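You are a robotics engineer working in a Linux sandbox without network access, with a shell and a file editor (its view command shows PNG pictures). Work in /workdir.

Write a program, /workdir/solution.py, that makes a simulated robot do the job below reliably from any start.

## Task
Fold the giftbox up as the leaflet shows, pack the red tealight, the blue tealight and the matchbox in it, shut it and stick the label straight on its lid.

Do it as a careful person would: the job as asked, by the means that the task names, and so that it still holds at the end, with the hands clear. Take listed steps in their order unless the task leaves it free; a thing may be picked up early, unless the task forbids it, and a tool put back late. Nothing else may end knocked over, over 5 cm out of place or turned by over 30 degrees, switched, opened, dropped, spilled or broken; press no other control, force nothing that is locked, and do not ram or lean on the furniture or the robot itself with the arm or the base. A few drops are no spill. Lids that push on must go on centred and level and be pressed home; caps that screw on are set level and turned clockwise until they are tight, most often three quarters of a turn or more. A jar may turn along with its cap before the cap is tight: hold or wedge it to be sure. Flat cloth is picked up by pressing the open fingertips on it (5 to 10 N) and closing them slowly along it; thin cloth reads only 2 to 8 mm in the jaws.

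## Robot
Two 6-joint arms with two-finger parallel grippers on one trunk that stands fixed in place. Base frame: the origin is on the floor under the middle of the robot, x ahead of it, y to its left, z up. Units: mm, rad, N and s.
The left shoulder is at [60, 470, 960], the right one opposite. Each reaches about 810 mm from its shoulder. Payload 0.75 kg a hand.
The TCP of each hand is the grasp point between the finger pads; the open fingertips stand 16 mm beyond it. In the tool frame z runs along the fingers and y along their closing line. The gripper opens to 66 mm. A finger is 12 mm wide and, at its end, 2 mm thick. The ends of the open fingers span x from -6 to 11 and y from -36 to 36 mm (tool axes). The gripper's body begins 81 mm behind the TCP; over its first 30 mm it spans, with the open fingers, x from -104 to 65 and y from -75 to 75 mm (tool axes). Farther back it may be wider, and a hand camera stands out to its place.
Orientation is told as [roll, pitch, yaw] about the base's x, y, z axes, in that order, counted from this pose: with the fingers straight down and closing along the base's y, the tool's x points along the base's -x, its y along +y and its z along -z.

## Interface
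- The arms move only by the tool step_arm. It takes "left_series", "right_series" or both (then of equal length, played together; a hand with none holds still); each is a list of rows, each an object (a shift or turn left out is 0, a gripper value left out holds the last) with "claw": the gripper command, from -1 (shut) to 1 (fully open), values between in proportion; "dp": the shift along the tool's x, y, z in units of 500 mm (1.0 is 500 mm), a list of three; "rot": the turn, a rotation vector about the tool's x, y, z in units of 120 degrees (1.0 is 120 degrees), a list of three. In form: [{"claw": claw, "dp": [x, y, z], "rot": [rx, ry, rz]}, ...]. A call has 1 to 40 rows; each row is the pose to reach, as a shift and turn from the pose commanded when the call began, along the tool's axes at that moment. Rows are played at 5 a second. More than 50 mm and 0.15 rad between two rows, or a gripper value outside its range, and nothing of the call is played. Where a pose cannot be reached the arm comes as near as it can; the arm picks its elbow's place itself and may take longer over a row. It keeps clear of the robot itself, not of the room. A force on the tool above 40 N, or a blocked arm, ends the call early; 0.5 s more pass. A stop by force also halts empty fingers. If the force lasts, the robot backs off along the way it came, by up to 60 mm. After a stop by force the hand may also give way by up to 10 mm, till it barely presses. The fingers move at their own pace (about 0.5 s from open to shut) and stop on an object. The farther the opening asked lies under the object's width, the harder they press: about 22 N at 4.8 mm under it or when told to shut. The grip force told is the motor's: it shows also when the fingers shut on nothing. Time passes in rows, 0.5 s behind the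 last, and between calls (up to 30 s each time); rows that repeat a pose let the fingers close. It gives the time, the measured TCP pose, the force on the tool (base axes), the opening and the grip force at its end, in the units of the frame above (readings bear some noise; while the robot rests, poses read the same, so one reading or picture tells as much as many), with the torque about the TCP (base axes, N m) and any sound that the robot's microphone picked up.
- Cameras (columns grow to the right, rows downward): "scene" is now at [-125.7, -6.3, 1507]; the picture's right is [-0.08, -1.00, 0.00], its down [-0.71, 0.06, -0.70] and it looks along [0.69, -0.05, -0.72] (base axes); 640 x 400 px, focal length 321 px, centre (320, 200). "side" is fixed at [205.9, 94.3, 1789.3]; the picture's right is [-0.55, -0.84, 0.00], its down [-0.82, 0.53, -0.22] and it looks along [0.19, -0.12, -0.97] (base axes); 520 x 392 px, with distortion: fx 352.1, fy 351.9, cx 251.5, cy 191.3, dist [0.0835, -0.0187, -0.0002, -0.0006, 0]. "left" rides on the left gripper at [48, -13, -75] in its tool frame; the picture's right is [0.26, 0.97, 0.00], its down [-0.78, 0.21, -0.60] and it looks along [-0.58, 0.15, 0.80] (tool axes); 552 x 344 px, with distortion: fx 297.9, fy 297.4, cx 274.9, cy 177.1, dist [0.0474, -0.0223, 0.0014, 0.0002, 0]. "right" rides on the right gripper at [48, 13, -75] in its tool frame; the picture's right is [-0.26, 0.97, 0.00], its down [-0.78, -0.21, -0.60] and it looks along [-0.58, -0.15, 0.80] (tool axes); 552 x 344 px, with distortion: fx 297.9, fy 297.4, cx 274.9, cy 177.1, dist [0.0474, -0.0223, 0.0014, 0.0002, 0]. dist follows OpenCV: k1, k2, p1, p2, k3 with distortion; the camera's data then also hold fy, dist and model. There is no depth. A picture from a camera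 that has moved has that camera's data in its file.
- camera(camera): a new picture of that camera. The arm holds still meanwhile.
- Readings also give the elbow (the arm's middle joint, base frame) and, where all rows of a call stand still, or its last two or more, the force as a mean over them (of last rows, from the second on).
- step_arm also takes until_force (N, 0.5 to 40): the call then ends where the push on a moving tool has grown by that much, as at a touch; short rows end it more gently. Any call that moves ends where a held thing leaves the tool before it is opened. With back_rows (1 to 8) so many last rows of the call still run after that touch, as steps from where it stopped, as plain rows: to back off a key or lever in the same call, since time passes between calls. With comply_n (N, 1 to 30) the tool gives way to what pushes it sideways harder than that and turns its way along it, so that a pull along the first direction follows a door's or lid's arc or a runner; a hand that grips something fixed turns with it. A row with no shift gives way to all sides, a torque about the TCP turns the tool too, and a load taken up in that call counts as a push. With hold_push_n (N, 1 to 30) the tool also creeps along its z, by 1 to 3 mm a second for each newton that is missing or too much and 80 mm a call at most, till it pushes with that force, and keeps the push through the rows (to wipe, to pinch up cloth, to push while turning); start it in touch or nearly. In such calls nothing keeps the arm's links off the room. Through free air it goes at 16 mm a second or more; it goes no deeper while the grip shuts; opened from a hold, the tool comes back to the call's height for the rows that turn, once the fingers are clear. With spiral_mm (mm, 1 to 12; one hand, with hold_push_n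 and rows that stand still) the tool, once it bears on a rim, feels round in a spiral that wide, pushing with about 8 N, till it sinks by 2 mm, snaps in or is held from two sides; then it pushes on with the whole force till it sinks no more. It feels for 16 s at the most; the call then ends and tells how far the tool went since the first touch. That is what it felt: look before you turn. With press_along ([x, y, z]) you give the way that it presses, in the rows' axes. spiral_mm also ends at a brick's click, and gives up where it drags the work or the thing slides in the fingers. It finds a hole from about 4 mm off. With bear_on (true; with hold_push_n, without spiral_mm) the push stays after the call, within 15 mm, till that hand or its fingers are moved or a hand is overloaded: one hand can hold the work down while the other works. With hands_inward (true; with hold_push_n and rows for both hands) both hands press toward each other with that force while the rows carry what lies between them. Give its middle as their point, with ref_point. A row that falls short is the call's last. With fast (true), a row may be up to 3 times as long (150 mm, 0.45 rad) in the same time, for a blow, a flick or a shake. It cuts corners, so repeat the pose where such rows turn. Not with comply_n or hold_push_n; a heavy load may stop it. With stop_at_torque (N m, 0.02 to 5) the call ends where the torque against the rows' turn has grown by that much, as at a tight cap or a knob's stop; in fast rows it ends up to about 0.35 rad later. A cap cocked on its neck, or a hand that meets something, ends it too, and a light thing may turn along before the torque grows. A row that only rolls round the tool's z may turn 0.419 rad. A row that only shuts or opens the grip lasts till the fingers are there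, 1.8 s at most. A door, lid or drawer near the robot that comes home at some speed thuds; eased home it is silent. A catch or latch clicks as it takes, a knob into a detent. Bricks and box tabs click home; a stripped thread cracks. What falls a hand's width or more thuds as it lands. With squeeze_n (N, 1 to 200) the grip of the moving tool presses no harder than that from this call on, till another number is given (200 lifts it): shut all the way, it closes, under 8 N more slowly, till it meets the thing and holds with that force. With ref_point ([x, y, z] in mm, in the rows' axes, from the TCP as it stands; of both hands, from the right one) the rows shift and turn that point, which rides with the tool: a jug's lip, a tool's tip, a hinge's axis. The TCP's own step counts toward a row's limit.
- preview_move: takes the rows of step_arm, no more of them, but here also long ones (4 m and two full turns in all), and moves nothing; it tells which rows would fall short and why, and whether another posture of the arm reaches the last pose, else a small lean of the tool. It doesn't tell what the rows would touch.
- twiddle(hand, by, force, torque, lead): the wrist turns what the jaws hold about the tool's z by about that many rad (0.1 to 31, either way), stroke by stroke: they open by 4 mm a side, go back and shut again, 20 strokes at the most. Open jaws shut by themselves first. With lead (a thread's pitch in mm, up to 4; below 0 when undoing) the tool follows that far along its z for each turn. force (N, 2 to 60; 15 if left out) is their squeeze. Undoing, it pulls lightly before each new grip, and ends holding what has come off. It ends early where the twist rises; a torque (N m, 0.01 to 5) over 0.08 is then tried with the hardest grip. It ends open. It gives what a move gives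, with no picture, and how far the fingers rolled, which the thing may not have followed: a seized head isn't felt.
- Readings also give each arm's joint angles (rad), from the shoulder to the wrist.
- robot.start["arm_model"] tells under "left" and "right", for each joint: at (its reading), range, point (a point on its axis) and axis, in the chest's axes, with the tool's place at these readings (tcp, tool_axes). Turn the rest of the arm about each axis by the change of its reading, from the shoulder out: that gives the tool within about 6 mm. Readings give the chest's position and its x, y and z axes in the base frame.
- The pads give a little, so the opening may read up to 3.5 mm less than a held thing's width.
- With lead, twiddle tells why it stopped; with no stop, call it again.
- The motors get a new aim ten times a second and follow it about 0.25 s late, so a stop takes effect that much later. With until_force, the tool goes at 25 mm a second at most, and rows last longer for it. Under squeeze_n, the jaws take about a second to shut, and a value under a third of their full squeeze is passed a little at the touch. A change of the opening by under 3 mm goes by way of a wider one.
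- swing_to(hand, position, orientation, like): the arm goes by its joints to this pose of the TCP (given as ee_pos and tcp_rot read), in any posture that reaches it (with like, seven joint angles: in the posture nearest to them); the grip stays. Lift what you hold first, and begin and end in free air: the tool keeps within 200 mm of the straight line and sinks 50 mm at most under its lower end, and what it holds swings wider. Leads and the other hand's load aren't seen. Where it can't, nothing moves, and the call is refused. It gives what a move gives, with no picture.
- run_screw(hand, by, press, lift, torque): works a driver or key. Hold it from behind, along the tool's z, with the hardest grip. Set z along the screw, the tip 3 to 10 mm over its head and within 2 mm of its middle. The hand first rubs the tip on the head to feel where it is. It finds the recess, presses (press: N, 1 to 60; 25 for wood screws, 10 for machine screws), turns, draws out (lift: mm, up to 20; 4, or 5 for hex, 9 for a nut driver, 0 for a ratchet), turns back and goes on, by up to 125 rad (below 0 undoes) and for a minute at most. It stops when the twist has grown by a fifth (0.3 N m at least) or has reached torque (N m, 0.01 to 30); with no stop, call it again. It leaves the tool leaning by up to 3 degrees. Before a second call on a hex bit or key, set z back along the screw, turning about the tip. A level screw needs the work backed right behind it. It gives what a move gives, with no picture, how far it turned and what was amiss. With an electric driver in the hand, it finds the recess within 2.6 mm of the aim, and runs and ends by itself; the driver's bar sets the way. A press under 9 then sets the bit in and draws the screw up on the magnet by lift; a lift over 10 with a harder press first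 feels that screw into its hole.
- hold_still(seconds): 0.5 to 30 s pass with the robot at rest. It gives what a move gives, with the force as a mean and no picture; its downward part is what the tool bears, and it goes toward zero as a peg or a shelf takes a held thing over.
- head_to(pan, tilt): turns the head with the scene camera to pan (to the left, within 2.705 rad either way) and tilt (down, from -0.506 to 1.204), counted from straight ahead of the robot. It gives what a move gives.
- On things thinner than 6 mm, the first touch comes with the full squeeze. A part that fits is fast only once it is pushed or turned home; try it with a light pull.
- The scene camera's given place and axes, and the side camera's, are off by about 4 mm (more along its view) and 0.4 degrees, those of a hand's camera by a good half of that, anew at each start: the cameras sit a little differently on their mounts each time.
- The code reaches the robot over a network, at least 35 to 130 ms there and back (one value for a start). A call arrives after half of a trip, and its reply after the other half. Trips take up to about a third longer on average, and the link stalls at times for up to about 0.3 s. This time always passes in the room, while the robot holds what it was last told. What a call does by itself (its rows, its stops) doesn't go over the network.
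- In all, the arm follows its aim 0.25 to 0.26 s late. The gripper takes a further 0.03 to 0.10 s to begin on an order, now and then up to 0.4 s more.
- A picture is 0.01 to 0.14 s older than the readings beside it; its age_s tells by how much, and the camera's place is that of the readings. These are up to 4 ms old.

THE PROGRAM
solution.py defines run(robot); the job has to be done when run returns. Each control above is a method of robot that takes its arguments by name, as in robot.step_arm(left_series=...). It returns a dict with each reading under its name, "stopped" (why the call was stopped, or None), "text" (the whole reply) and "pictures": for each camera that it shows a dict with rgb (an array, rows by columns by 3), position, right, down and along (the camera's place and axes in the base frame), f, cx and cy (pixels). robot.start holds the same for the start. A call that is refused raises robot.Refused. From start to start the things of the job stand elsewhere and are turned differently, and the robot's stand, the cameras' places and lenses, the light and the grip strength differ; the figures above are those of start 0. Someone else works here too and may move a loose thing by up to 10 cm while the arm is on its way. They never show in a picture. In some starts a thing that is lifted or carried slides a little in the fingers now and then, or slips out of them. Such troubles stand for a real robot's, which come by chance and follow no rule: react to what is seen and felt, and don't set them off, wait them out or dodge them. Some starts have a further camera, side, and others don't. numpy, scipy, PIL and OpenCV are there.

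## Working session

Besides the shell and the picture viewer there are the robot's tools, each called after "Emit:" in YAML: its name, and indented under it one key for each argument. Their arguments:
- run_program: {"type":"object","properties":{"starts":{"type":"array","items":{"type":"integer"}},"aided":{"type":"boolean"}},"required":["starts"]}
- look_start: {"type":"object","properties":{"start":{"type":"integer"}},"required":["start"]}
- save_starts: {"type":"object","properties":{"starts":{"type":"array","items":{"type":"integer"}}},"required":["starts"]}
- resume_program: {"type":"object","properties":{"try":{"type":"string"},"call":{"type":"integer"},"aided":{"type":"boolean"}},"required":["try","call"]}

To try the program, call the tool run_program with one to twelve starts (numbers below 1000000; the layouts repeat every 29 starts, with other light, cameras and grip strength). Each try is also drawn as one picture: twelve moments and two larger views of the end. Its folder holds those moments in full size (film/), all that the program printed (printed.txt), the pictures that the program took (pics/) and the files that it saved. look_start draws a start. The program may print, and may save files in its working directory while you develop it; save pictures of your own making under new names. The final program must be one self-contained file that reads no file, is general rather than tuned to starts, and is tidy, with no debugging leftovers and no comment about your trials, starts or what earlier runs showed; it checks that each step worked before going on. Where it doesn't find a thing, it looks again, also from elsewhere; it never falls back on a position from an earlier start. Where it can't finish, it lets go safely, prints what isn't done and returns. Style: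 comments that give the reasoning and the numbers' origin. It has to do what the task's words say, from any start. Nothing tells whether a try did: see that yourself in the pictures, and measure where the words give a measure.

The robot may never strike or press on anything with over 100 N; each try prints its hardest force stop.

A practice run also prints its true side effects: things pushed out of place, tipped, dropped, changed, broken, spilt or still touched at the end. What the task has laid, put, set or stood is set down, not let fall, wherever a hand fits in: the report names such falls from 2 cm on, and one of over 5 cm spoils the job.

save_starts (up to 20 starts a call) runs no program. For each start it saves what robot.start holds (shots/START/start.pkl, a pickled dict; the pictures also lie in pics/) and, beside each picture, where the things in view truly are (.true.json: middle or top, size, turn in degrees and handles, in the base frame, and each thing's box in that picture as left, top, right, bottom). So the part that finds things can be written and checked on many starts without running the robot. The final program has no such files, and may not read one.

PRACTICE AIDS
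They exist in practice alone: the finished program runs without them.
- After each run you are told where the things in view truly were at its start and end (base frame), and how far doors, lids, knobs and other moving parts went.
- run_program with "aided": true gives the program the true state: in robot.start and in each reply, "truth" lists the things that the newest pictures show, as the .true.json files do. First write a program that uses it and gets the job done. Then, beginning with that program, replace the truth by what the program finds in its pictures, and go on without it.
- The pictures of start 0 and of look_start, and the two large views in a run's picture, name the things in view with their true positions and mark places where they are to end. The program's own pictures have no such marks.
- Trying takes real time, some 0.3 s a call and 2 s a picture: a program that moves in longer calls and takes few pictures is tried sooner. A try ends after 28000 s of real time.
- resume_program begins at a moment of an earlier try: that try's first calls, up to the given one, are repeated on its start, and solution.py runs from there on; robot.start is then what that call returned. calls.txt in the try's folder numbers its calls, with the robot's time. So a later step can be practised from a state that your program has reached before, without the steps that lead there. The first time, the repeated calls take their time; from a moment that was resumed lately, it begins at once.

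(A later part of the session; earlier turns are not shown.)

```bash
cd /workdir; cat dev/pd_job.py; grep -n "def hold_rim" -A32 dev/p9_fold.py dev/pa_pack.py dev/p8_hands.py | head -60; cat dev/mk.sh; cat dev/lg.sh; cat dev/g1.py | head -120
```

```text
# ---------------------------------------------------------------- the job

class Job(Labeller):
    def find_box(self):
        """The blank and all else, with both hands out of the scene camera's way."""
        for hand in HANDS:
            self.rest(hand, 190)
        for pan, tilt in ((0, 0.88), (-0.25, 0.95), (0.25, 0.8)):
            self.call("head_to", pan=pan, tilt=tilt)
            view = self.view("scene")
            box = find_blank(view)
            if box is not None and (self.sight_label(view) or self.label is not None):
                self.room.box, self.board = box, self.board or Board(view)
                self.room.leaflet = self.board.high[0] + 45
                for name in SLOTS:
                    self.sighted(self.things.setdefault(name, Thing(name, [*self.board.left_part, 0])), view)
                return
        raise Unfinished("the flat giftbox and the label's feeder are not both to be seen")

    def survey(self):
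        """The blank is the measure for both arms, so it must not have been moved meanwhile."""
        self.find_box()
        for hand in HANDS:
            for _ in range(4):
                before = self.box.frame
                fits = self.calibrate(hand)
                self.find_box()
                if fits and np.abs(apply(self.box.frame - before, [[-150, 0, 0], [150, 0, 0]])).max() < 4:
                    break
                self.note("RETRY cal", hand, fits)
            else:
                raise Unfinished("the hands' cameras do not agree with the scene camera")

    def lay_out(self):
        """Square to the robot, within both arms' reach, with room for the right hand beside the feeder."""
        place = np.array([np.clip(self.board.low[0] + 92, 385, 420), np.clip(self.label.frame[1, 3] + 380, 0, 80), -90 * DEG])

        def misplaced():
            off = self.box.place - place
            return max(np.linalg.norm(off[:2]) / 11, abs(wrapped(off[2])) / (3 * DEG))

        for thing in self.things.values():
            if thing.name not in self.room.solids:
                self.find(thing)
        for _ in range(7):
            if abs(wrapped(place[2] - self.box.place[2])) < 25 * DEG:
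                break
            self.clear_away([place], True)
            self.attempt(self.turn_blank, wrapped(place[2] - self.box.place[2]) / DEG)
            self.find_box()
        else:
            raise Unfinished("the blank could not be turned round")
        self.clear_away([self.box.place, place], False)
        self.look(-1)
        self.bring([("top", -1), ("inner", -1)], 25, self.crease_flap, -1)
        for _ in range(3):
            if misplaced() > 1:
                self.attempt(self.drag_blank, place)
                self.look(-1)
                self.note("RETRY drag" if misplaced() > 1 else "ok drag", self.box.place - place, wrapped(self.box.place[2] - place[2]) / DEG)
        if misplaced() > 3:
            raise Unfinished("the blank could not be drawn into reach")

    def raise_walls(self):
        self.bring(["front"], 19, self.break_wall, -1, "front")
        self.bring(["back"], 23, self.break_wall, -1, "back")
        self.bring(["front"], 80, self.raise_front, -1)
        self.bring(["back"], 80, self.raise_back, -1)

    def fold_ears(self):
        for side in (-1, 1):
            for name in ("back ear", "front ear"):
                self.bring([(name, side)], 73, self.fold_ear, side, name)

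    def fold_sides(self):
        self.bring([("top", 1), ("inner", 1)], 25, self.crease_flap, 1)
        for side in (1, -1):
            creases = [("outer", side), ("top", side), ("inner", side)]
            self.bring(creases[:1], 28, self.raise_outer, side)
            self.bring(creases, 250, self.lock_side, side)
            if "click" not in self.heard:
                self.bring(creases, 250, self.press_home, side)

    def pack_things(self):
        self.look(1)
        for thing in self.things.values():
            self.handle(thing, lambda: self.packed(thing, 14), self.pack)
            if not self.packed(thing):
                raise Unfinished(f"the {thing.name} could not be packed")

    def shut_box(self):
        side = -1 if self.box.place[1] > 0 else 1
        self.look(-side, HIGH)
        self.bring([("wing", -side)], 78, self.fold_wing, -side)
        self.bring(["tuck"], 55, self.fold_tuck, side)
        self.bring([("wing", side)], 78, self.fold_wing, side)
        # The last degrees are felt by the finger; the pictures show whether the lid has sprung open again.
        for _ in range(4):
            home = self.attempt(self.shut, side)
            self.look(1, LOW, ["lid"])
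            self.look(-1, LOW, ["lid"])
            self.note("ok shut" if home and self.box["lid"] > TUCKED else "RETRY shut", self.box["lid"])
            if home and self.box["lid"] > TUCKED:
                return
        raise Unfinished("the lid does not stay shut")

    def label_box(self):
        """A label that the jaws have missed is still on the feeder, and is taken at the next go."""
        for _ in range(4):
            if self.attempt(self.peel):
                self.attempt(self.stick)
                error = self.label_on_lid()
                self.note("final label", error)
                if error is not None:
                    break
        else:
            raise Unfinished("the label is not to be seen on the lid")
        if np.abs(error[0]).max() > 12 or abs(error[1]) > 8 * DEG:
            raise Unfinished("the label does not lie straight in its place")

    def let_go(self):
        """Whatever has happened, nothing stays in the hands and both go clear."""
        self.put_back()
        self.draw_back()
        for hand in HANDS:
            self.attempt(self.rest, hand)

    def run(self):
        """Returns what is not done."""
        steps = [(self.survey, "finding the things"), (self.lay_out, "laying out the blank"),
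                 (self.raise_walls, "raising the walls"), (self.fold_ears, "folding the ears in"),
                 (self.fold_sides, "folding the side walls"), (self.pack_things, "packing"),
                 (self.shut_box, "shutting the box"), (self.label_box, "labelling")]
        try:
            while steps:
                steps[0][0]()
                del steps[0]
        except (Unfinished, Mishap) as trouble:
            return f"{', '.join(name for _, name in steps)} ({trouble})"
        finally:
            self.let_go()
dev/p9_fold.py:437:    def hold_rim(self, side):
dev/p9_fold.py-438-        """The hand that is not working on this side holds the tray by the top of the other side wall."""
dev/p9_fold.py-439-        if side_hand(side) in self.pinning:
dev/p9_fold.py-440-            self.look(side, HIGH)
dev/p9_fold.py-441-        self.pin(side_hand(-side), (-side * 115, -15), (40, 0, 30), 28, RIM)
dev/p9_fold.py-442-
dev/p9_fold.py-443-    def fold_tuck(self, side):
dev/p9_fold.py-444-        """The lid cannot bear a push on the tuck's unbroken crease. So the tuck is first pinched and turned."""
dev/p9_fold.py-445-        hand = side_hand(side)
dev/p9_fold.py-446-        self.hold_rim(side)
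dev/p9_fold.py-447-
dev/p9_fold.py-448-        def grip(angle, opening=0):
dev/p9_fold.py-449-            P = panel_poses({**self.box.angles, "lid": self.box["lid"] - angle / 14, "tuck": angle})["tuck"]
dev/p9_fold.py-450-            R = rz(-side * 10 * DEG) @ np.array([[side, 0, 0], [0, 0, -1], [0, side, 0]])
dev/p9_fold.py-451-            return P @ frame(R, [side * 72, 214, CARD / 2] - R @ TIP), opening
dev/p9_fold.py-452-
dev/p9_fold.py-453-        start = min(self.box["tuck"], 40)
dev/p9_fold.py-454-        self.approach(hand, *grip(start, 30), [0, 0, 35])
dev/p9_fold.py-455-        self.pinch(hand, grip(start)[0])
dev/p9_fold.py-456-        self.note("pinched")
dev/p9_fold.py-457-        self.do(hand, [grip(angle) for angle in arc(start, 80)], 70)
dev/p9_fold.py-458-        self.note("turned")
dev/p9_fold.py-459-        # The upper finger keeps pushing while the jaws open, or the tuck would spring back under it.
dev/p9_fold.py-460-        lean = mirrored(lean_of(grip(80)[0][:3, :3]), side)
dev/p9_fold.py-461-        stroke = Stroke(side, "tuck", "tuck", (72, 215), {0: lean}, 34, -1)
dev/p9_fold.py-462-        self.do(hand, [grip(80) + (stroke.key(self.box, 80, push=2)[2],), stroke.key(self.box, 80, push=3)], 12)
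dev/p9_fold.py-463-        self.note("opened")
dev/p9_fold.py-464-        # It is to rest some 20 degrees short of square: its pressure on the front wall is all that holds the lid.
dev/p9_fold.py-465-        self.sweep(stroke, 80, 120, 40, push=3)
dev/p9_fold.py-466-        self.wait(12)
dev/p9_fold.py-467-        self.note("tuck held")
dev/p9_fold.py-468-        self.sweep(stroke, 120, 54, 60)
dev/p9_fold.py-469-        self.withdraw(hand, [0, -40, 15])
#!/bin/bash
cd /workdir/dev; (echo "import os; os.environ[\"OMP_NUM_THREADS\"]=os.environ[\"OPENBLAS_NUM_THREADS\"]=\"1\""; cat p[0-9a-z]_*.py dv.py $1) > ../solution.py; python3 -m py_compile ../solution.py
#!/bin/bash
# lg.sh run from to
awk -v a=$2 -v b=$3 '{n=$1; if($1=="TEXT"||$1=="STOP")n=$2; if(n>=a&&n<=b)print}' /workdir/runs/$1/log.txt | grep -v " cal \|look: t[0-9]* .*| $" | cut -c1-${4:-175}
def run(robot):
    g=Dev(robot); g.quiet=True; t=time.time()
    try: r=g.run(); print('UNDONE '+r if r else 'DONE',g.n)
    except Exception as e: print('CRASH',g.n,repr(e)[:200],['%s:%d'%(f.function,f.lineno) for f in inspect.trace(0)][2:8])
    print('n %d robot %.0f cpu %.0f real %.0f'%(g.n,g.reply['time_s'],time.process_time(),time.time()-t))
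```

```bash
cd /workdir; sed -n '560,720p' runs/103_start2917/calls.txt | cut -c1-150; ls runs/103_start2917/pics | tail -60 | grep png | tr '\n' ' '
```

```text
560 1182.7 s step_arm
561 1184.1 s step_arm
562 1185.3 s step_arm
563 1190.3 s step_arm
564 1193.1 s step_arm
565 1195.5 s step_arm
566 1208.1 s hold_still
567 1211.5 s step_arm
568 1212.9 s step_arm
569 1216.7 s step_arm
570 1216.8 s camera
571 1221.1 s step_arm
572 1221.2 s camera
573 1221.3 s camera
574 1225.5 s step_arm
575 1226.5 s step_arm
576 1234.4 s step_arm
577 1246.9 s hold_still
578 1251.3 s step_arm
579 1252.6 s step_arm
580 1254.9 s step_arm
581 1255.0 s camera
582 1259.3 s step_arm
583 1259.3 s camera
584 1259.5 s camera
585 1263.4 s step_arm
586 1264.4 s step_arm
587 1265.4 s step_arm
588 1266.4 s step_arm
589 1267.4 s step_arm
590 1270.2 s step_arm
591 1270.3 s camera
592 1270.4 s camera
593 1276.1 s step_arm
594 1277.0 s swing_to
595 1277.8 s swing_to
596 1282.2 s step_arm
597 1286.4 s step_arm
598 1288.8 s step_arm
599 1290.2 s step_arm
600 1291.6 s step_arm
601 1312.2 s hold_still
602 1313.1 s step_arm
603 1315.7 s step_arm
604 1323.7 s step_arm
605 1323.7 s camera
606 1327.8 s step_arm
607 1327.9 s camera
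608 1328.0 s camera
609 1334.4 s step_arm
610 1334.5 s camera
611 1338.8 s step_arm
612 1338.9 s camera
613 1339.0 s camera
614 1343.9 s step_arm
615 1344.7 s step_arm
616 1345.7 s step_arm
617 1346.7 s step_arm
618 1347.7 s step_arm
619 1351.2 s step_arm
620 1352.2 s step_arm
621 1354.2 s step_arm
622 1354.3 s camera
623 1354.4 s camera
624 1361.0 s step_arm
625 1365.4 s step_arm
626 1368.2 s step_arm
627 1369.6 s step_arm
628 1372.7 s step_arm
629 1373.5 s swing_to
630 1379.5 s step_arm
631 1379.6 s camera
632 1384.7 s step_arm
633 1384.7 s camera
634 1384.9 s camera
635 1387.3 s step_arm
636 1388.1 s swing_to
637 1391.5 s step_arm
638 1391.6 s camera
639 1395.9 s step_arm
640 1395.9 s camera
641 1396.1 s camera
642 1400.6 s step_arm
643 1401.4 s step_arm
644 1402.4 s step_arm
645 1403.3 s step_arm
646 1405.8 s step_arm
647 1406.8 s step_arm
648 1407.8 s step_arm
649 1408.8 s step_arm
650 1409.8 s step_arm
651 1411.2 s step_arm
652 1411.2 s camera
653 1411.3 s camera
654 1416.5 s step_arm
655 1421.5 s step_arm
656 1424.4 s step_arm
657 1425.6 s step_arm
658 1428.2 s step_arm
659 1429.1 s swing_to
660 1435.1 s step_arm
661 1435.2 s camera
662 1440.6 s step_arm
663 1440.7 s camera
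664 1440.9 s camera
665 1443.1 s step_arm
666 1443.9 s swing_to
667 1447.5 s step_arm
668 1447.6 s camera
669 1451.9 s step_arm
670 1451.9 s camera
671 1452.1 s camera
672 1456.4 s step_arm
673 1457.2 s step_arm
674 1458.3 s step_arm
675 1459.3 s step_arm
676 1460.3 s step_arm
677 1462.7 s step_arm
678 1463.7 s step_arm
679 1464.7 s step_arm
680 1465.7 s step_arm
681 1466.7 s step_arm
682 1467.8 s step_arm
683 1467.9 s camera
684 1468.0 s camera
685 1473.2 s step_arm
686 1477.9 s step_arm
687 1480.7 s step_arm
688 1481.9 s step_arm
689 1484.3 s step_arm
690 1485.2 s swing_to
691 1491.2 s step_arm
692 1491.4 s camera
693 1496.8 s step_arm
694 1496.8 s camera
695 1497.0 s camera
696 1499.2 s step_arm
697 1500.0 s swing_to
698 1503.6 s step_arm
699 1503.7 s camera
700 1508.1 s step_arm
701 1508.2 s camera
702 1508.3 s camera
703 1512.1 s step_arm
704 1515.3 s step_arm
649_right.png 651_right.png 652_scene.png 654_left.png 656_left.png 657_scene.png 666_scene.png 667_left.png 675_right.png 677_right.png 678_scene.png 682_left.png 684_left.png 685_scene.png 696_scene.png 697_left.png 705_right.png 707_right.png 708_scene.png 712_left.png 714_left.png 715_scene.png 727_scene.png 728_left.png 736_right.png 738_right.png 739_scene.png 743_left.png 745_left.png 746_scene.png 
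```

```bash
cd /workdir; cat > /tmp/mont.py <<'E'
import sys,glob,cv2,numpy as np,os,json
run,a,b,out=sys.argv[1],int(sys.argv[2]),int(sys.argv[3]),sys.argv[4]
kinds=sys.argv[5].split(',') if len(sys.argv)>5 else None
fs=[f for f in sorted(glob.glob(f'runs/{run}/pics/*.png')) if a<=int(os.path.basename(f)[:3])<=b and (not kinds or any(k in f for k in kinds))]
ims=[]
for f in fs:
    im=cv2.imread(f)
    if 'scene' in f: im=im[110:330,130:483]
    im=cv2.resize(im,(400,250),interpolation=cv2.INTER_AREA if 'scene' not in f else cv2.INTER_CUBIC)
    cv2.putText(im,os.path.basename(f)[:-4],(3,16),0,.55,(0,255,255),2); ims.append(im)
while len(ims)%4: ims.append(np.zeros_like(ims[0]))
cv2.imwrite(out,np.vstack([np.hstack(ims[i:i+4]) for i in range(0,len(ims),4)])); print(len(fs))
E
python3 /tmp/mont.py 103_start2917 610 697 /tmp/m1.png; cat dev/dv.py; ls runs/103_start2917/pics | grep png | tail -45 | tr '\n' ' '
```

```text
24


import pickle, time, sys, types, inspect
np.set_printoptions(linewidth=200,suppress=True,precision=1)
SHORT={'giftbox ':'','right ':'R','left ':'L',' wall':'','outer':'out','inner':'in','front':'f','back':'b',' ear':'ear','lid wing':'wing',' flap':''}
def short(n):
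    for a,b in SHORT.items(): n=n.replace(a,b)
    return n
TN={'f':'front','b':'back','lid':'lid','tuck':'tuck'}
for _s,_c in((-1,'L'),(1,'R')):
    TN.update({_c+'out':('outer',_s),_c+'wall top':('top',_s),_c+'top':('top',_s),_c+'in':('inner',_s),_c+'fear':('front ear',_s),_c+'bear':('back ear',_s),_c+'wing':('wing',_s)})
TOP=[c for c in(globals().get(n) for n in('Job','Labeller','Closer','Packer','Folder')) if c][0]
class Dev(TOP):
    tol=22; use_truth=False; pictures=('scene',); quiet=False; keep=None
    def __init__(s,robot):
        s.n=0; s.truth={}; s.shown={}; s.offset=np.zeros(3); s.worst={}; s.absorb(robot.start); super().__init__(robot)
    def absorb(s,r):
        for t in r.get('truth',[]): s.truth[short(t['name'])]=dict(t,n=s.n)
    def call(s,name,**k):
        r=super().call(name,**k); s.n+=1; s.absorb(r)
        if name=='camera': pickle.dump(dict(n=s.n,looking=getattr(s,'looking',None),laden=set(s.room.laden),where=[f.function for f in inspect.stack(0)[1:7]],things=s.things,pivot=getattr(s,'pivot',None),cam=k['camera'],pic=r['pictures'][k['camera']],arms=s.arms,head=np.zeros(6),truth=s.truth,box=s.box,offset=s.offset),open('view_%03d.pkl'%s.n,'wb'))
        if r['stopped']:
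            open('log.txt','a').write('   STOP %d %s\n'%(s.n,r['stopped'][:110]))
            if not s.quiet or 'left the' not in r['stopped']: s.quiet or print('   STOP',s.n,r['stopped'][:110])
        for l in r['text'].split('\n'):
            if l.split(':')[0].replace('left_','').replace('right_','') not in('time_s','ee_pos','tcp_rot','contact_force','torque','opening','grasp_force','joint angles','elbow','chest position','chest axes','head pan, tilt','mean force','taken','stops so far') and 'joints allow' not in l and not l.startswith('stopped'): (print if not s.quiet else lambda *a:open('log.txt','a').write(' '.join(map(str,a))+'\n'))('   TEXT',s.n,l[:160])
        return r
    def play(s,paths,*a,**k):
        s.last=list(paths); return super().play(paths,*a,**k)
    def pic(s,*cams):
        for c in cams: s.call('camera',camera=c)
    def tplace(s):
        t=s.truth['giftbox']; return np.r_[apply(s.W(),t['centre'])[:2],t['yaw']*DEG+s.offset[2]]
    def tfolds(s,age=1):
        o={n:s.truth[k]['now'] for k,n in TN.items() if k in s.truth and s.truth[k]['n']>=s.n-age}
        for c in 'LR':
            for k,n,y in((c+'bear','back',46),(c+'fear','front',-46)):
                if TN[k] in o and n not in o and 'pivot' in s.truth[k]:
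                    ax=np.array(s.truth[k]['axis']); o[n]=np.degrees(np.arctan2(abs(ax[2]),np.sign(y)*ax[0]*np.sign(ax[2])))
            k=c+'wall top' if c+'wall top' in s.truth else c+'top'; n=TN[c+'out']
            if TN[k] in o and n not in o and 'pivot' in s.truth[k]:
                t=s.truth['giftbox']; p=rz(-t['yaw']*DEG)@(np.array(s.truth[k]['pivot'])-[*t['centre'][:2],749]); o[n]=np.degrees(np.arctan2(p[2],abs(p[0])-116))
        return {n:a for n,a in o.items() if a<175}
    def changes(s):
        o=[]
        for k,t in s.truth.items():
            if 'now' in t and abs(t['now']-s.shown.get(k,0))>1.5: o.append('%s %.0f'%(k.replace('wall ',''),t['now'])); s.shown[k]=t['now']
        if 'giftbox' in s.truth and s.box is not None:
            d=s.tplace()-s.box.place; d=np.r_[rz(-s.box.place[2])[:2,:2]@d[:2],(d[2]/DEG+180)%360-180]; t=s.truth['giftbox']
            if abs(d).max()>1.2 or t['tilt']: o.append('box off %s t%s'%(d,t['tilt']))
        return ', '.join(sorted(o))
    def note(s,*w,hands=None):
        o='%d %s t%.0f '%(s.n,' '.join(map(str,w)),s.reply['time_s']); B=np.eye(4) if s.box is None else s.box.frame
        for h in hands or getattr(s,'last',[]):
            a=s.arms[h]; o+='%s e%s F%s o%.1f '%(h[0],B[:3,:3].T@-s.miss(h),np.round(B[:3,:3].T@a.force).astype(int),a.opening)
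        o+='| '+s.changes(); open('log.txt','a').write(o+'\n')
        if not s.quiet or (w[0].split()[0] in('RETRY','MISHAP','FAR','SLID')): print(re.sub(r' [lr] e\[.*\| ',' | ',o)[:150])
    def sync(s,n0,what):
        F=s.tfolds(s.n-n0); d=s.tplace()-s.box.place; d=np.r_[d[:2],wrapped(d[2])/DEG]
        bad=' '.join('%s %.0f/%.0f'%(n,s.box[n],a) for n,a in F.items() if abs(s.box[n]-a)>(14 if n[0] in('top','inner') or n in('lid','tuck') else 8) and a>-8 and not('ear' in n[0] and s.box['outer',n[1]]>70))
        s.note('FAR' if np.abs(d).max()>5 or bad else what,bad,hands=[]); s.save()
    def look(s,side,target=LOW,doubtful=()):
        s.looking=dict(side=side,target=target,doubtful=doubtful,first=s.n)
        n0=s.n; super().look(side,target,doubtful); s.sync(n0,'look:')
    def glance(s,*hands):
        s.looking=dict(side=0,target=None,doubtful=(),first=s.n)
        n0=s.n; super().glance(*hands); s.sync(n0,'glance:')
    def save(s,name='state'):
        d={k:v for k,v in s.__dict__.items() if k not in('robot','log','reply') and not callable(v)}
        pickle.dump(d,open('%s_%d.pkl'%(name,s.n),'wb'))
    def load(s,path):
        s.__dict__.update(pickle.load(open('/workdir/runs/'+path,'rb')))
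        if not hasattr(s.room,'laden'): s.room.laden=set()
        for a in s.arms.values(): a.band=np.clip(a.band,.6*a.BAND,1.5*a.BAND)
        return s
    def W(g):
        c=getattr(g,'pivot',np.array([386.4,-19,0])); return frame(rz(g.offset[2]),c+[*g.offset[:2],0])@frame(p=-c)
    def tframe(g,k):
        t=g.truth[k]; return g.W()@frame(rz(t['yaw']*DEG),[*t['centre'][:2],t['centre'][2]-t['size'][2]/2])
    def find_box(g):
        super().find_box()
        t=g.truth['giftbox']; g.pivot=np.r_[t['centre'][:2],0]; g.offset=g.box.place-[*t['centre'][:2],t['yaw']*DEG]; g.offset[2]=(g.offset[2]+np.pi)%(2*np.pi)-np.pi
        g.note('offset',g.offset*[1,1,1/DEG],'board',g.board.low,g.board.high,'label',g.label.frame[:3,3]-g.tframe('label')[:3,3],*[g.terr(t) for t in g.things.values()]); g.save()
    def terr(g,t):
        if t.name not in g.truth: return t.name+' ?'
        F=g.tframe(t.name); return '%s %.2f d%s%s'%(t.name[:3],getattr(t,'score',0),t.place[:3]-F[:3,3],'' if t.round else ' y%.0f'%(wrapped(2*(t.place[3]-heading(F)-np.pi/2))/2/DEG))
    def seen(g,t,view,around=None):
        r=super().seen(t,view,around); g.note('seen' if r else 'FAR unseen',g.terr(t),'tilt',g.truth.get(t.name,{}).get('tilt'),hands=[]); g.save(); return r
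    def look_at_label(g):
        super().look_at_label(); F=inverse(g.tframe('label'))@g.label.frame; g.note('label err',F[:3,3],turn_of(F[:3,:3])/DEG)
    def label_error(g,*a):
        r=super().label_error(*a); g.note('label true',g.inlabel()); return r
    def inlabel(g):
        F=inverse(frame(rz(g.tplace()[2]),[*g.tplace()[:2],MAT]))@g.tframe('label'); return '%s yaw %.1f tilt %s size %s'%(F[:3,3],np.arctan2(F[1,0],F[0,0])/DEG,g.truth['label']['tilt'],g.truth['label']['size'])
    def inbox(g):
        B=frame(rz(g.tplace()[2]),[*g.tplace()[:2],MAT])
        for k in g.things:
            F=inverse(B)@g.tframe(k); print('   ',k,F[:3,3],'yaw %.0f tilt'%(np.arctan2(F[1,0],F[0,0])/DEG),g.truth[k]['tilt'],'age',g.n-g.truth[k]['n'])
def gaps(g,hand,T,o,angles,name=None):
    out={}; P=panel_poses(angles,g.box.frame); C={n:apply(P[n],PANEL_POINTS[n]) for n in P}
    C['other']=g.room.obstacles(hand,box=False,without=list(g.room.solids)); C.update(g.room.solids)
    for n,p in C.items():
        p=((p-T[:3,3])@T[:3,:3]).astype(np.float32); p=p[(np.abs(p-[-20,0,-100])<[115,100,140]).all(1)]
        if len(p): out[n]=min(body_distance(hand,p).min(),99 if name and n in name else finger_distance(p,o).min())-1
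    pts=apply(T,hand_shell(hand,o)); out['deck']=np.max(pts[:,::2]-DECK,axis=1).min()-10; out['mat']=pts[:,2].min()-MAT
    out['leaflet']=(pts[48*2:,2]-TABLE-.6*(pts[48*2:,0]-g.room.leaflet)).min()
    out['strain']=10-10*strain(g.arms[hand],T)
    return out
def overlay(model,view,reach=3,S=1.0,flip=False):
    im=cv2.resize(view.rgb.clip(0,255).astype(np.uint8)[:,:,::-1],None,fx=S,fy=S,interpolation=cv2.INTER_CUBIC)
    _,_,uv,_,backed=model.edges(view); m=model.match(view,reach); ok=(m.weight>0)&(abs(m.misses(model.poses()))<1.5)
    for p,b,o,e in zip(uv,backed,ok,m.expected):
        c=(128,128,128) if not e else ((255,255,0) if b else (0,255,255)) if o else ((255,0,0) if b else (0,0,255))
        cv2.circle(im,tuple(np.round(((p+.5)*S-.5)*8).astype(int)),8,c,-1,cv2.LINE_AA,3)
    return im[::-1,::-1].copy() if flip else im
def tile(ims,cols,out='/workdir/pics/a.png'):
    H=max(i.shape[0] for i in ims);W=max(i.shape[1] for i in ims); M=np.zeros((H*((len(ims)+cols-1)//cols),W*cols,3),np.uint8)
    for k,i in enumerate(ims): M[k//cols*H:k//cols*H+i.shape[0],k%cols*W:k%cols*W+i.shape[1]]=i
    cv2.imwrite(out,M)
_cm=camera_mount
def camera_mount(hand,reply): return _cm(hand,reply) if hand in reply['pictures'] else None
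_m=types.ModuleType('devsol'); sys.modules['devsol']=_m
for _k,_v in list(globals().items()):
    if isinstance(_v,type) and _v.__module__==globals().get('__name__','builtins'): _v.__module__='devsol'; setattr(_m,_k,_v)
574_scene.png 587_right.png 589_right.png 590_scene.png 593_left.png 595_left.png 596_scene.png 614_left.png 616_left.png 617_scene.png 625_left.png 627_left.png 628_scene.png 635_scene.png 636_left.png 649_right.png 651_right.png 652_scene.png 654_left.png 656_left.png 657_scene.png 666_scene.png 667_left.png 675_right.png 677_right.png 678_scene.png 682_left.png 684_left.png 685_scene.png 696_scene.png 697_left.png 705_right.png 707_right.png 708_scene.png 712_left.png 714_left.png 715_scene.png 727_scene.png 728_left.png 736_right.png 738_right.png 739_scene.png 743_left.png 745_left.png 746_scene.png 
```

View /tmp/m1.png

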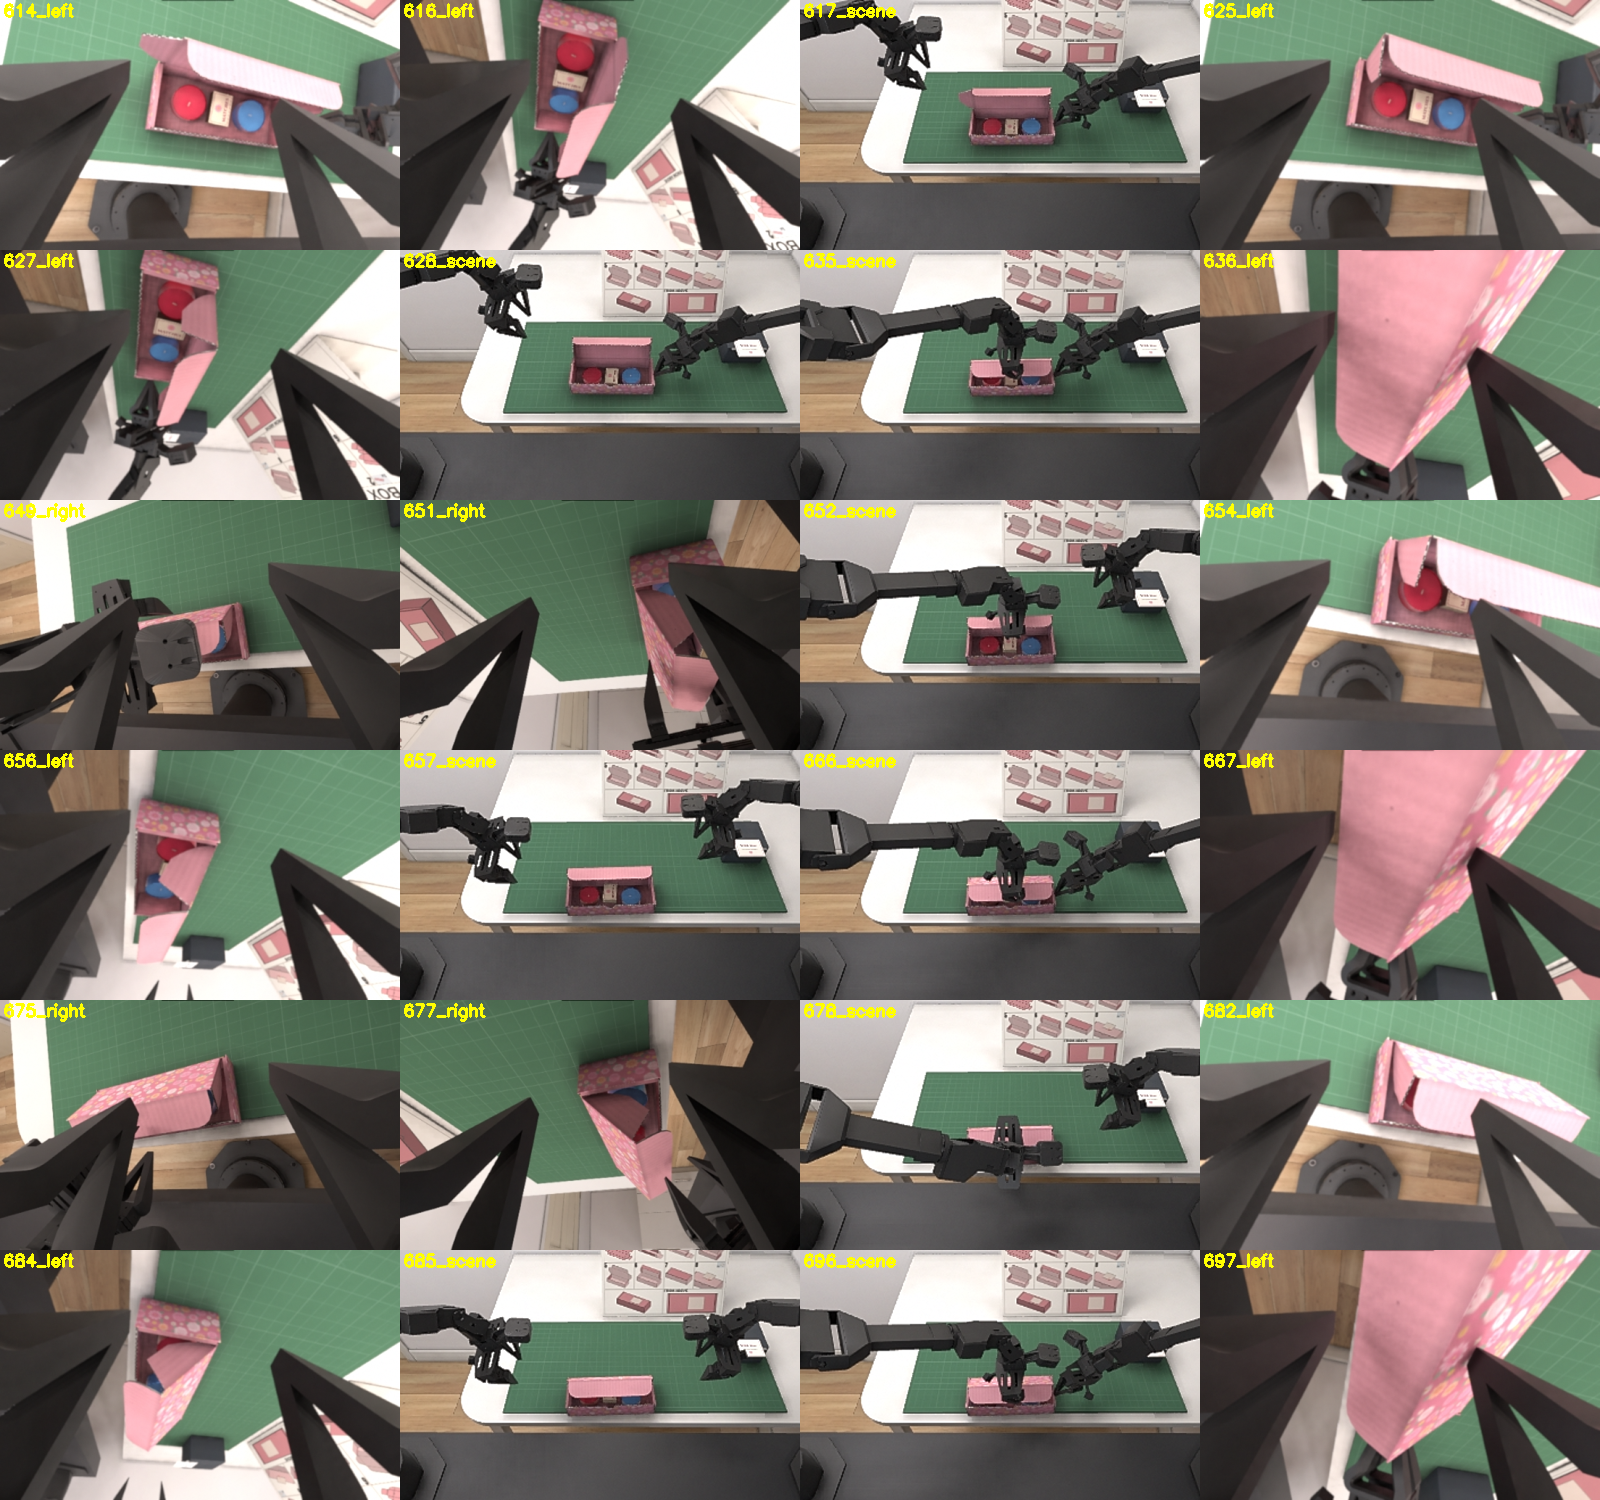

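```bash
cd /workdir; ls runs/103_start2902/pics | grep png | tail -52 | tr '\n' ' '; python3 /tmp/mont.py 103_start2902 625 709 /tmp/m2.png; sed -n '600,714p' runs/103_start2902/calls.txt | awk '{printf "%s:%s:%s ",$1,$2,substr($4,1,4)}'
```

```text
558_scene.png 559_right.png 561_left.png 563_left.png 575_left.png 577_right.png 579_right.png 580_scene.png 596_right.png 598_right.png 599_scene.png 602_left.png 604_left.png 605_scene.png 625_left.png 627_left.png 628_scene.png 638_left.png 640_left.png 641_scene.png 648_scene.png 649_left.png 660_right.png 662_right.png 663_scene.png 665_left.png 667_left.png 668_scene.png 678_scene.png 679_left.png 690_right.png 692_right.png 693_scene.png 695_left.png 697_left.png 698_scene.png 708_scene.png 709_left.png 717_right.png 719_right.png 720_scene.png 724_left.png 726_left.png 727_scene.png 737_scene.png 738_left.png 746_right.png 748_right.png 749_scene.png 753_left.png 755_left.png 756_scene.png 24
600:1257.7:step 601:1258.7:step 602:1259.7:step 603:1262.4:step 604:1262.5:came 605:1262.6:came 606:1270.0:step 607:1274.9:step 608:1279.6:step 609:1282.2:step 610:1283.6:step 611:1285.0:step 612:1305.5:hold 613:1306.5:step 614:1309.1:step 615:1317.6:step 616:1317.7:came 617:1321.7:step 618:1321.8:came 619:1321.9:came 620:1328.7:step 621:1328.8:came 622:1332.8:step 623:1332.9:came 624:1333.0:came 625:1340.6:step 626:1341.4:step 627:1342.3:step 628:1343.3:step 629:1344.3:step 630:1346.8:step 631:1347.8:step 632:1348.8:step 633:1349.8:step 634:1349.8:came 635:1349.9:came 636:1356.5:step 637:1360.9:step 638:1365.6:step 639:1368.2:step 640:1369.6:step 641:1371.0:step 642:1391.6:hold 643:1392.5:step 644:1395.1:step 645:1403.7:step 646:1403.7:came 647:1407.8:step 648:1407.8:came 649:1407.9:came 650:1416.5:step 651:1416.6:came 652:1420.7:step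 653:1420.7:came 654:1420.8:came 655:1426.4:step 656:1427.2:swin 657:1428.0:step 658:1428.9:step 659:1432.2:step 660:1433.2:step 661:1434.2:step 662:1435.2:step 663:1437.5:step 664:1437.6:came 665:1437.7:came 666:1447.0:step 667:1451.7:step 668:1454.5:step 669:1455.7:step 670:1458.3:step 671:1459.2:swin 672:1465.6:step 673:1465.6:came 674:1471.3:step 675:1471.4:came 676:1471.5:came 677:1474.5:step 678:1475.3:swin 679:1478.8:step 680:1478.9:came 681:1483.0:step 682:1483.0:came 683:1483.1:came 684:1487.7:step 685:1488.4:step 686:1489.4:step 687:1490.4:step 688:1491.3:step 689:1493.8:step 690:1494.7:step 691:1495.7:step 692:1497.1:step 693:1497.1:came 694:1497.2:came 695:1502.9:step 696:1507.7:step 697:1510.5:step 698:1511.7:step 699:1514.1:step 700:1515.0:swin 701:1521.4:step 702:1521.5:came 703:1527.4:step 704:1527.4:came 705:1527.5:came 706:1530.0:step 707:1530.7:swin 708:1534.3:step 709:1534.4:came 710:1538.4:step 711:1538.5:came 712:1538.6:came 713:1542.5:step 714:1545.3:step 
```

View /tmp/m2.png

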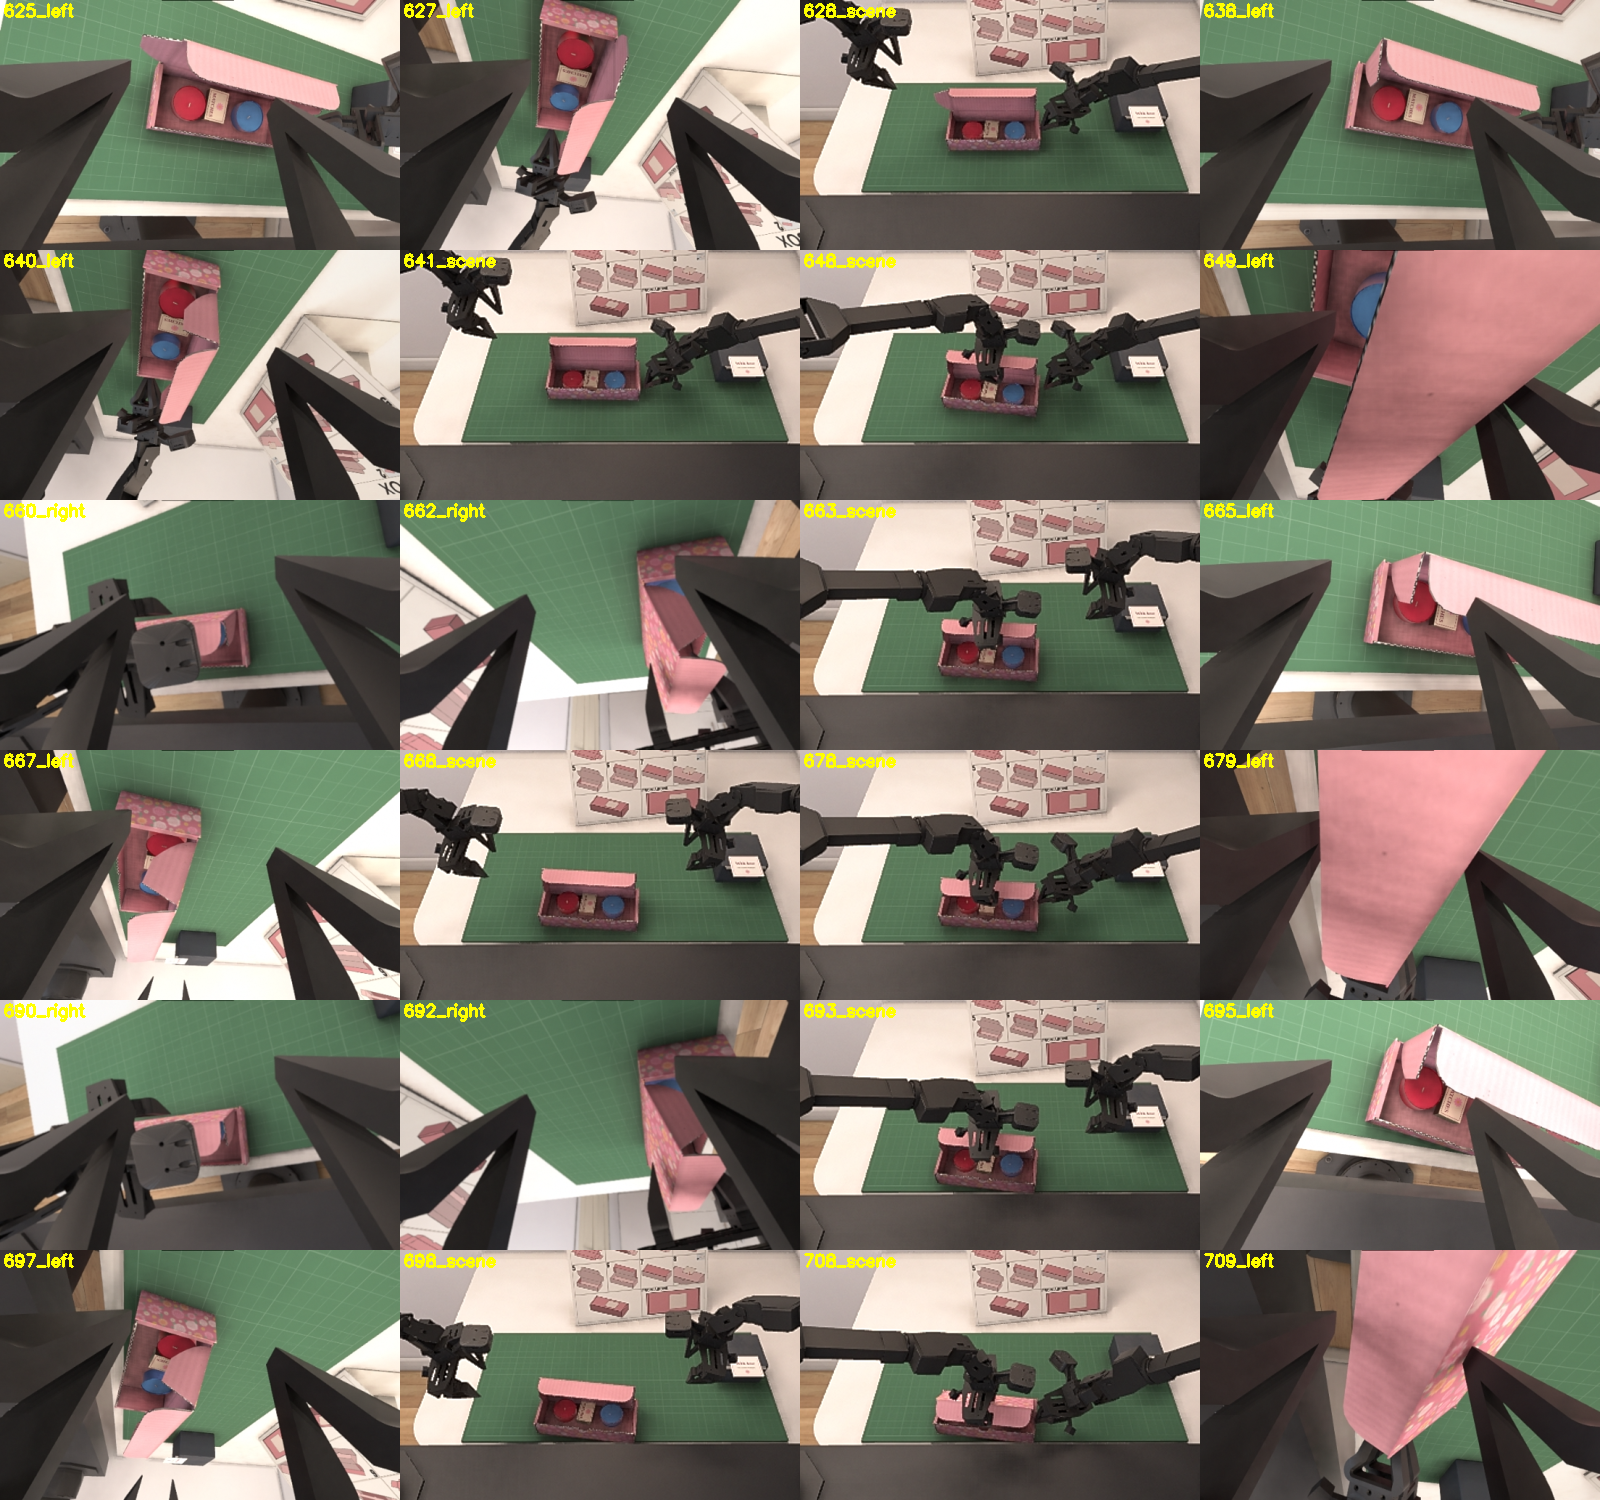

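```bash
cd /workdir; cat dev/p8_hands.py
```

```text
# ---------------------------------------------------------------- moving about and looking

class Unfinished(Exception):
    """The job cannot go on."""


def side_hand(side):
    return RIGHT if side > 0 else LEFT


def mirrored(lean, side):
    """Leans are written for the right hand on the box's right side."""
    return np.array([side * lean[0], lean[1], side * lean[2]], float)


AT_REST = (330, 360, MAT + 190), (15, 0, 20)        # fingertips (x, outward, z) and lean of an idle hand

# Fingertips (from the middle of the blank) and leans for calibrating: from high up to low down,
# with the turns of the wrist that the folding needs.
CALIBRATION = [((90, -30, 150), (10, 15, 0)), ((150, 0, 110), (10, 0, 85)), ((110, 50, 70), (15, 5, 170)),
               ((100, 0, 50), (35, 5, 130)), ((90, 20, 50), (38, 12, 70)), ((110, -20, 45), (35, 10, 0)),
               ((120, 0, 45), (5, -18, -45)), ((150, -70, 50), (-8, 22, 25))]


# To check the box, a hand looks at its side of it from above and from outside. With the target at
# IN_VIEW (tool axes), most of the box shows beyond or between the open fingers.
IN_VIEW = (-62, 0, 175)
VIEW_LEANS = ((12, -40, 180), (20, -5, 90))
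LOW, HIGH = (105, 10, 25), (85, 20, 95)  # targets in box axes: the tray, the upright lid


class Worker(Rig):
    """The robot, with what it knows of the room."""

    def __init__(self, robot):
        super().__init__(robot)
        self.room = Room(self.arms)
        self.board, self.label, self.things = None, None, {}
        self.pinning = {}                # hand: the pose at which it holds the box down
        self.load = None                 # the thing last picked up, where it stood, and the grip on it

    @property
    def box(self):
        return self.room.box

    def travel(self, hand, T, claw=None, speed=180, without=(), carrying=False):
        """Through free air to T; the jaws go to `claw` once the hand has drawn away."""
        arm = self.arms[hand]
        claw = arm.claw if claw is None else claw
        q = arm.reading_for(T)
        if (q < JOINT_MIN).any() or (q > JOINT_MAX).any() or np.linalg.norm(arm.pose_at(q) - T) > 2:
            raise Mishap("out of reach")
        self.unpin(hand)
        keys = self.room.route(hand, T, claw, self.room.obstacles(hand, without=without))
        if arm.adrift:
            self.move({hand: [keys[0]]})
            self.swing(hand, keys[0])
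        paths = [(arm.goal, arm.claw, np.zeros(3))]
        # Thin the keys out to rows of even pace.
        dense = [blend(A, B, (k + 1) / n) for A, B in zip([arm.goal] + keys, keys)
                 for n in [rows_between(A, B, 20)] for k in range(n)]
        away = rows_between(arm.goal, keys[0], 20)
        for k, (pose, after) in enumerate(zip(dense, dense[1:] + [None])):
            if after is None or rows_between(paths[-1][0], after, speed) > 1 or k == away - 1:
                paths.append((pose, claw if k >= away else arm.claw, np.zeros(3)))
        self.play({hand: paths[1:]}, free=True, carrying=carrying)
        if arm.adrift:
            self.swing(hand, T)

    def unpin(self, hand):
        if self.pinning.pop(hand, None) is not None:
            T = self.arms[hand].goal
            self.move({hand: [T, shifted(T, [0, 0, 18])]}, 60)

    def attempt(self, step, *arguments):
        """Returns whether the step ran through."""
        try:
            step(*arguments)
            return True
        except Mishap as mishap:
            self.note("MISHAP", step.__name__, mishap)
            self.draw_back()
            return False

    def draw_back(self):
        """A working hand lets go of the card and leaves along its fingers."""
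        for hand, arm in self.arms.items():
            if hand not in self.pinning and self.room.gap(hand, arm.goal, 66, self.room.obstacles(hand)) < 20:
                claw = arm.claw if hand in self.room.laden else claw_for(min(66, arm.opening + 14))
                out = shifted(arm.goal, -35 * arm.goal[:3, 2])
                with contextlib.suppress(Mishap):
                    self.move({hand: [(arm.goal, claw)] * 3 + [out, shifted(out, [0, 0, 25])]}, 50)

    def rest(self, hand, aside=0):
        (x, y, z), lean = AT_REST
        side = MIRROR[hand]
        self.travel(hand, frame(AHEAD, (x, -side * (y + aside), z)) @ tip_at((0, 0, 0), mirrored(lean, side)), 1)

    def eased(self, hand, T, margin):
        """T, drawn toward the shoulder as long as that eases the reach, and raised until it is clear."""
        arm, obstacles = self.arms[hand], self.room.obstacles(hand)
        for _ in range(25):
            way = (shoulder(hand) - T[:3, 3]) * [1, 1, 0]
            nearer = shifted(T, 12 * unit(way))
            if np.linalg.norm(way) > 330 and strain(arm, T) > max(0.3, strain(arm, nearer) + 0.03):
                T = nearer
            elif self.room.gap(hand, T, 66, obstacles) < margin:
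                T = shifted(T, [0, 0, 10])
        return T

    def view(self, camera):
        picture = self.call("camera", camera=camera)["pictures"][camera]
        if camera in HANDS:
            return hand_view(self.arms[camera], picture)
        pose = camera_pose(picture)
        return View(picture, lambda: pose)

    def view_from(self, hand, T, margin):
        """A picture by the open hand from about T. If the hand is stopped on its way, it looks from there."""
        self.attempt(self.travel, hand, self.eased(hand, T, margin), 1, 230)
        return self.view(hand)

    def observe(self, side, target):
        """Pictures of one side of the box: the scene camera's, then two by that side's hand."""
        hand, views = side_hand(side), []
        poses = [self.box.frame @ frame(R, np.multiply(target, [side, 1, 1]) - R @ IN_VIEW)
                 for R in (orient(*mirrored(lean, side)) for lean in VIEW_LEANS)]
        for T in poses:
            views.append(self.view_from(hand, T, 25))
        return [self.view("scene")] + views

    def look(self, side, target=LOW, doubtful=()):
        locate(self.box, self.observe(side, target), doubtful)

    def glance(self, *hands):
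        """A look from where the hands are."""
        locate(self.box, [self.view(camera) for camera in ("scene",) + hands])

    def calibrate(self, hand):
        """Learn the arm's errors from how the flat blank shows in its camera. Returns whether that worked."""
        arm, side, views = self.arms[hand], MIRROR[hand], []
        middle = frame(AHEAD, apply(self.box.frame, MIDDLE))
        with arm.relearning():
            arm.error[:] = 0
        for n, ((x, y, z), lean) in enumerate(CALIBRATION):
            T = middle @ tip_at((side * x, y, z), mirrored(lean, side))
            self.travel(hand, self.eased(hand, T, 35 if n < 2 else 20), 1)
            views.append(self.view(hand))
            with arm.relearning():
                matches = fit(self.box, views, [(arm.error, 0 * arm.SPREAD, arm.SPREAD)],
                              (70, 50, 35, 25, 15, 8, 4) if n < 2 else (25, 12, 6, 4))
            self.note("cal", hand, n, "%.2f %.2f" % (agreement(self.box, matches[-1:]), agreement(self.box, matches)))
            # The hand goes low from the third pose on, which is safe only if the pictures agree so far.
            if n and agreement(self.box, matches) < 0.6:
                return False
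        return True

    def note(self, *words):
        pass
```

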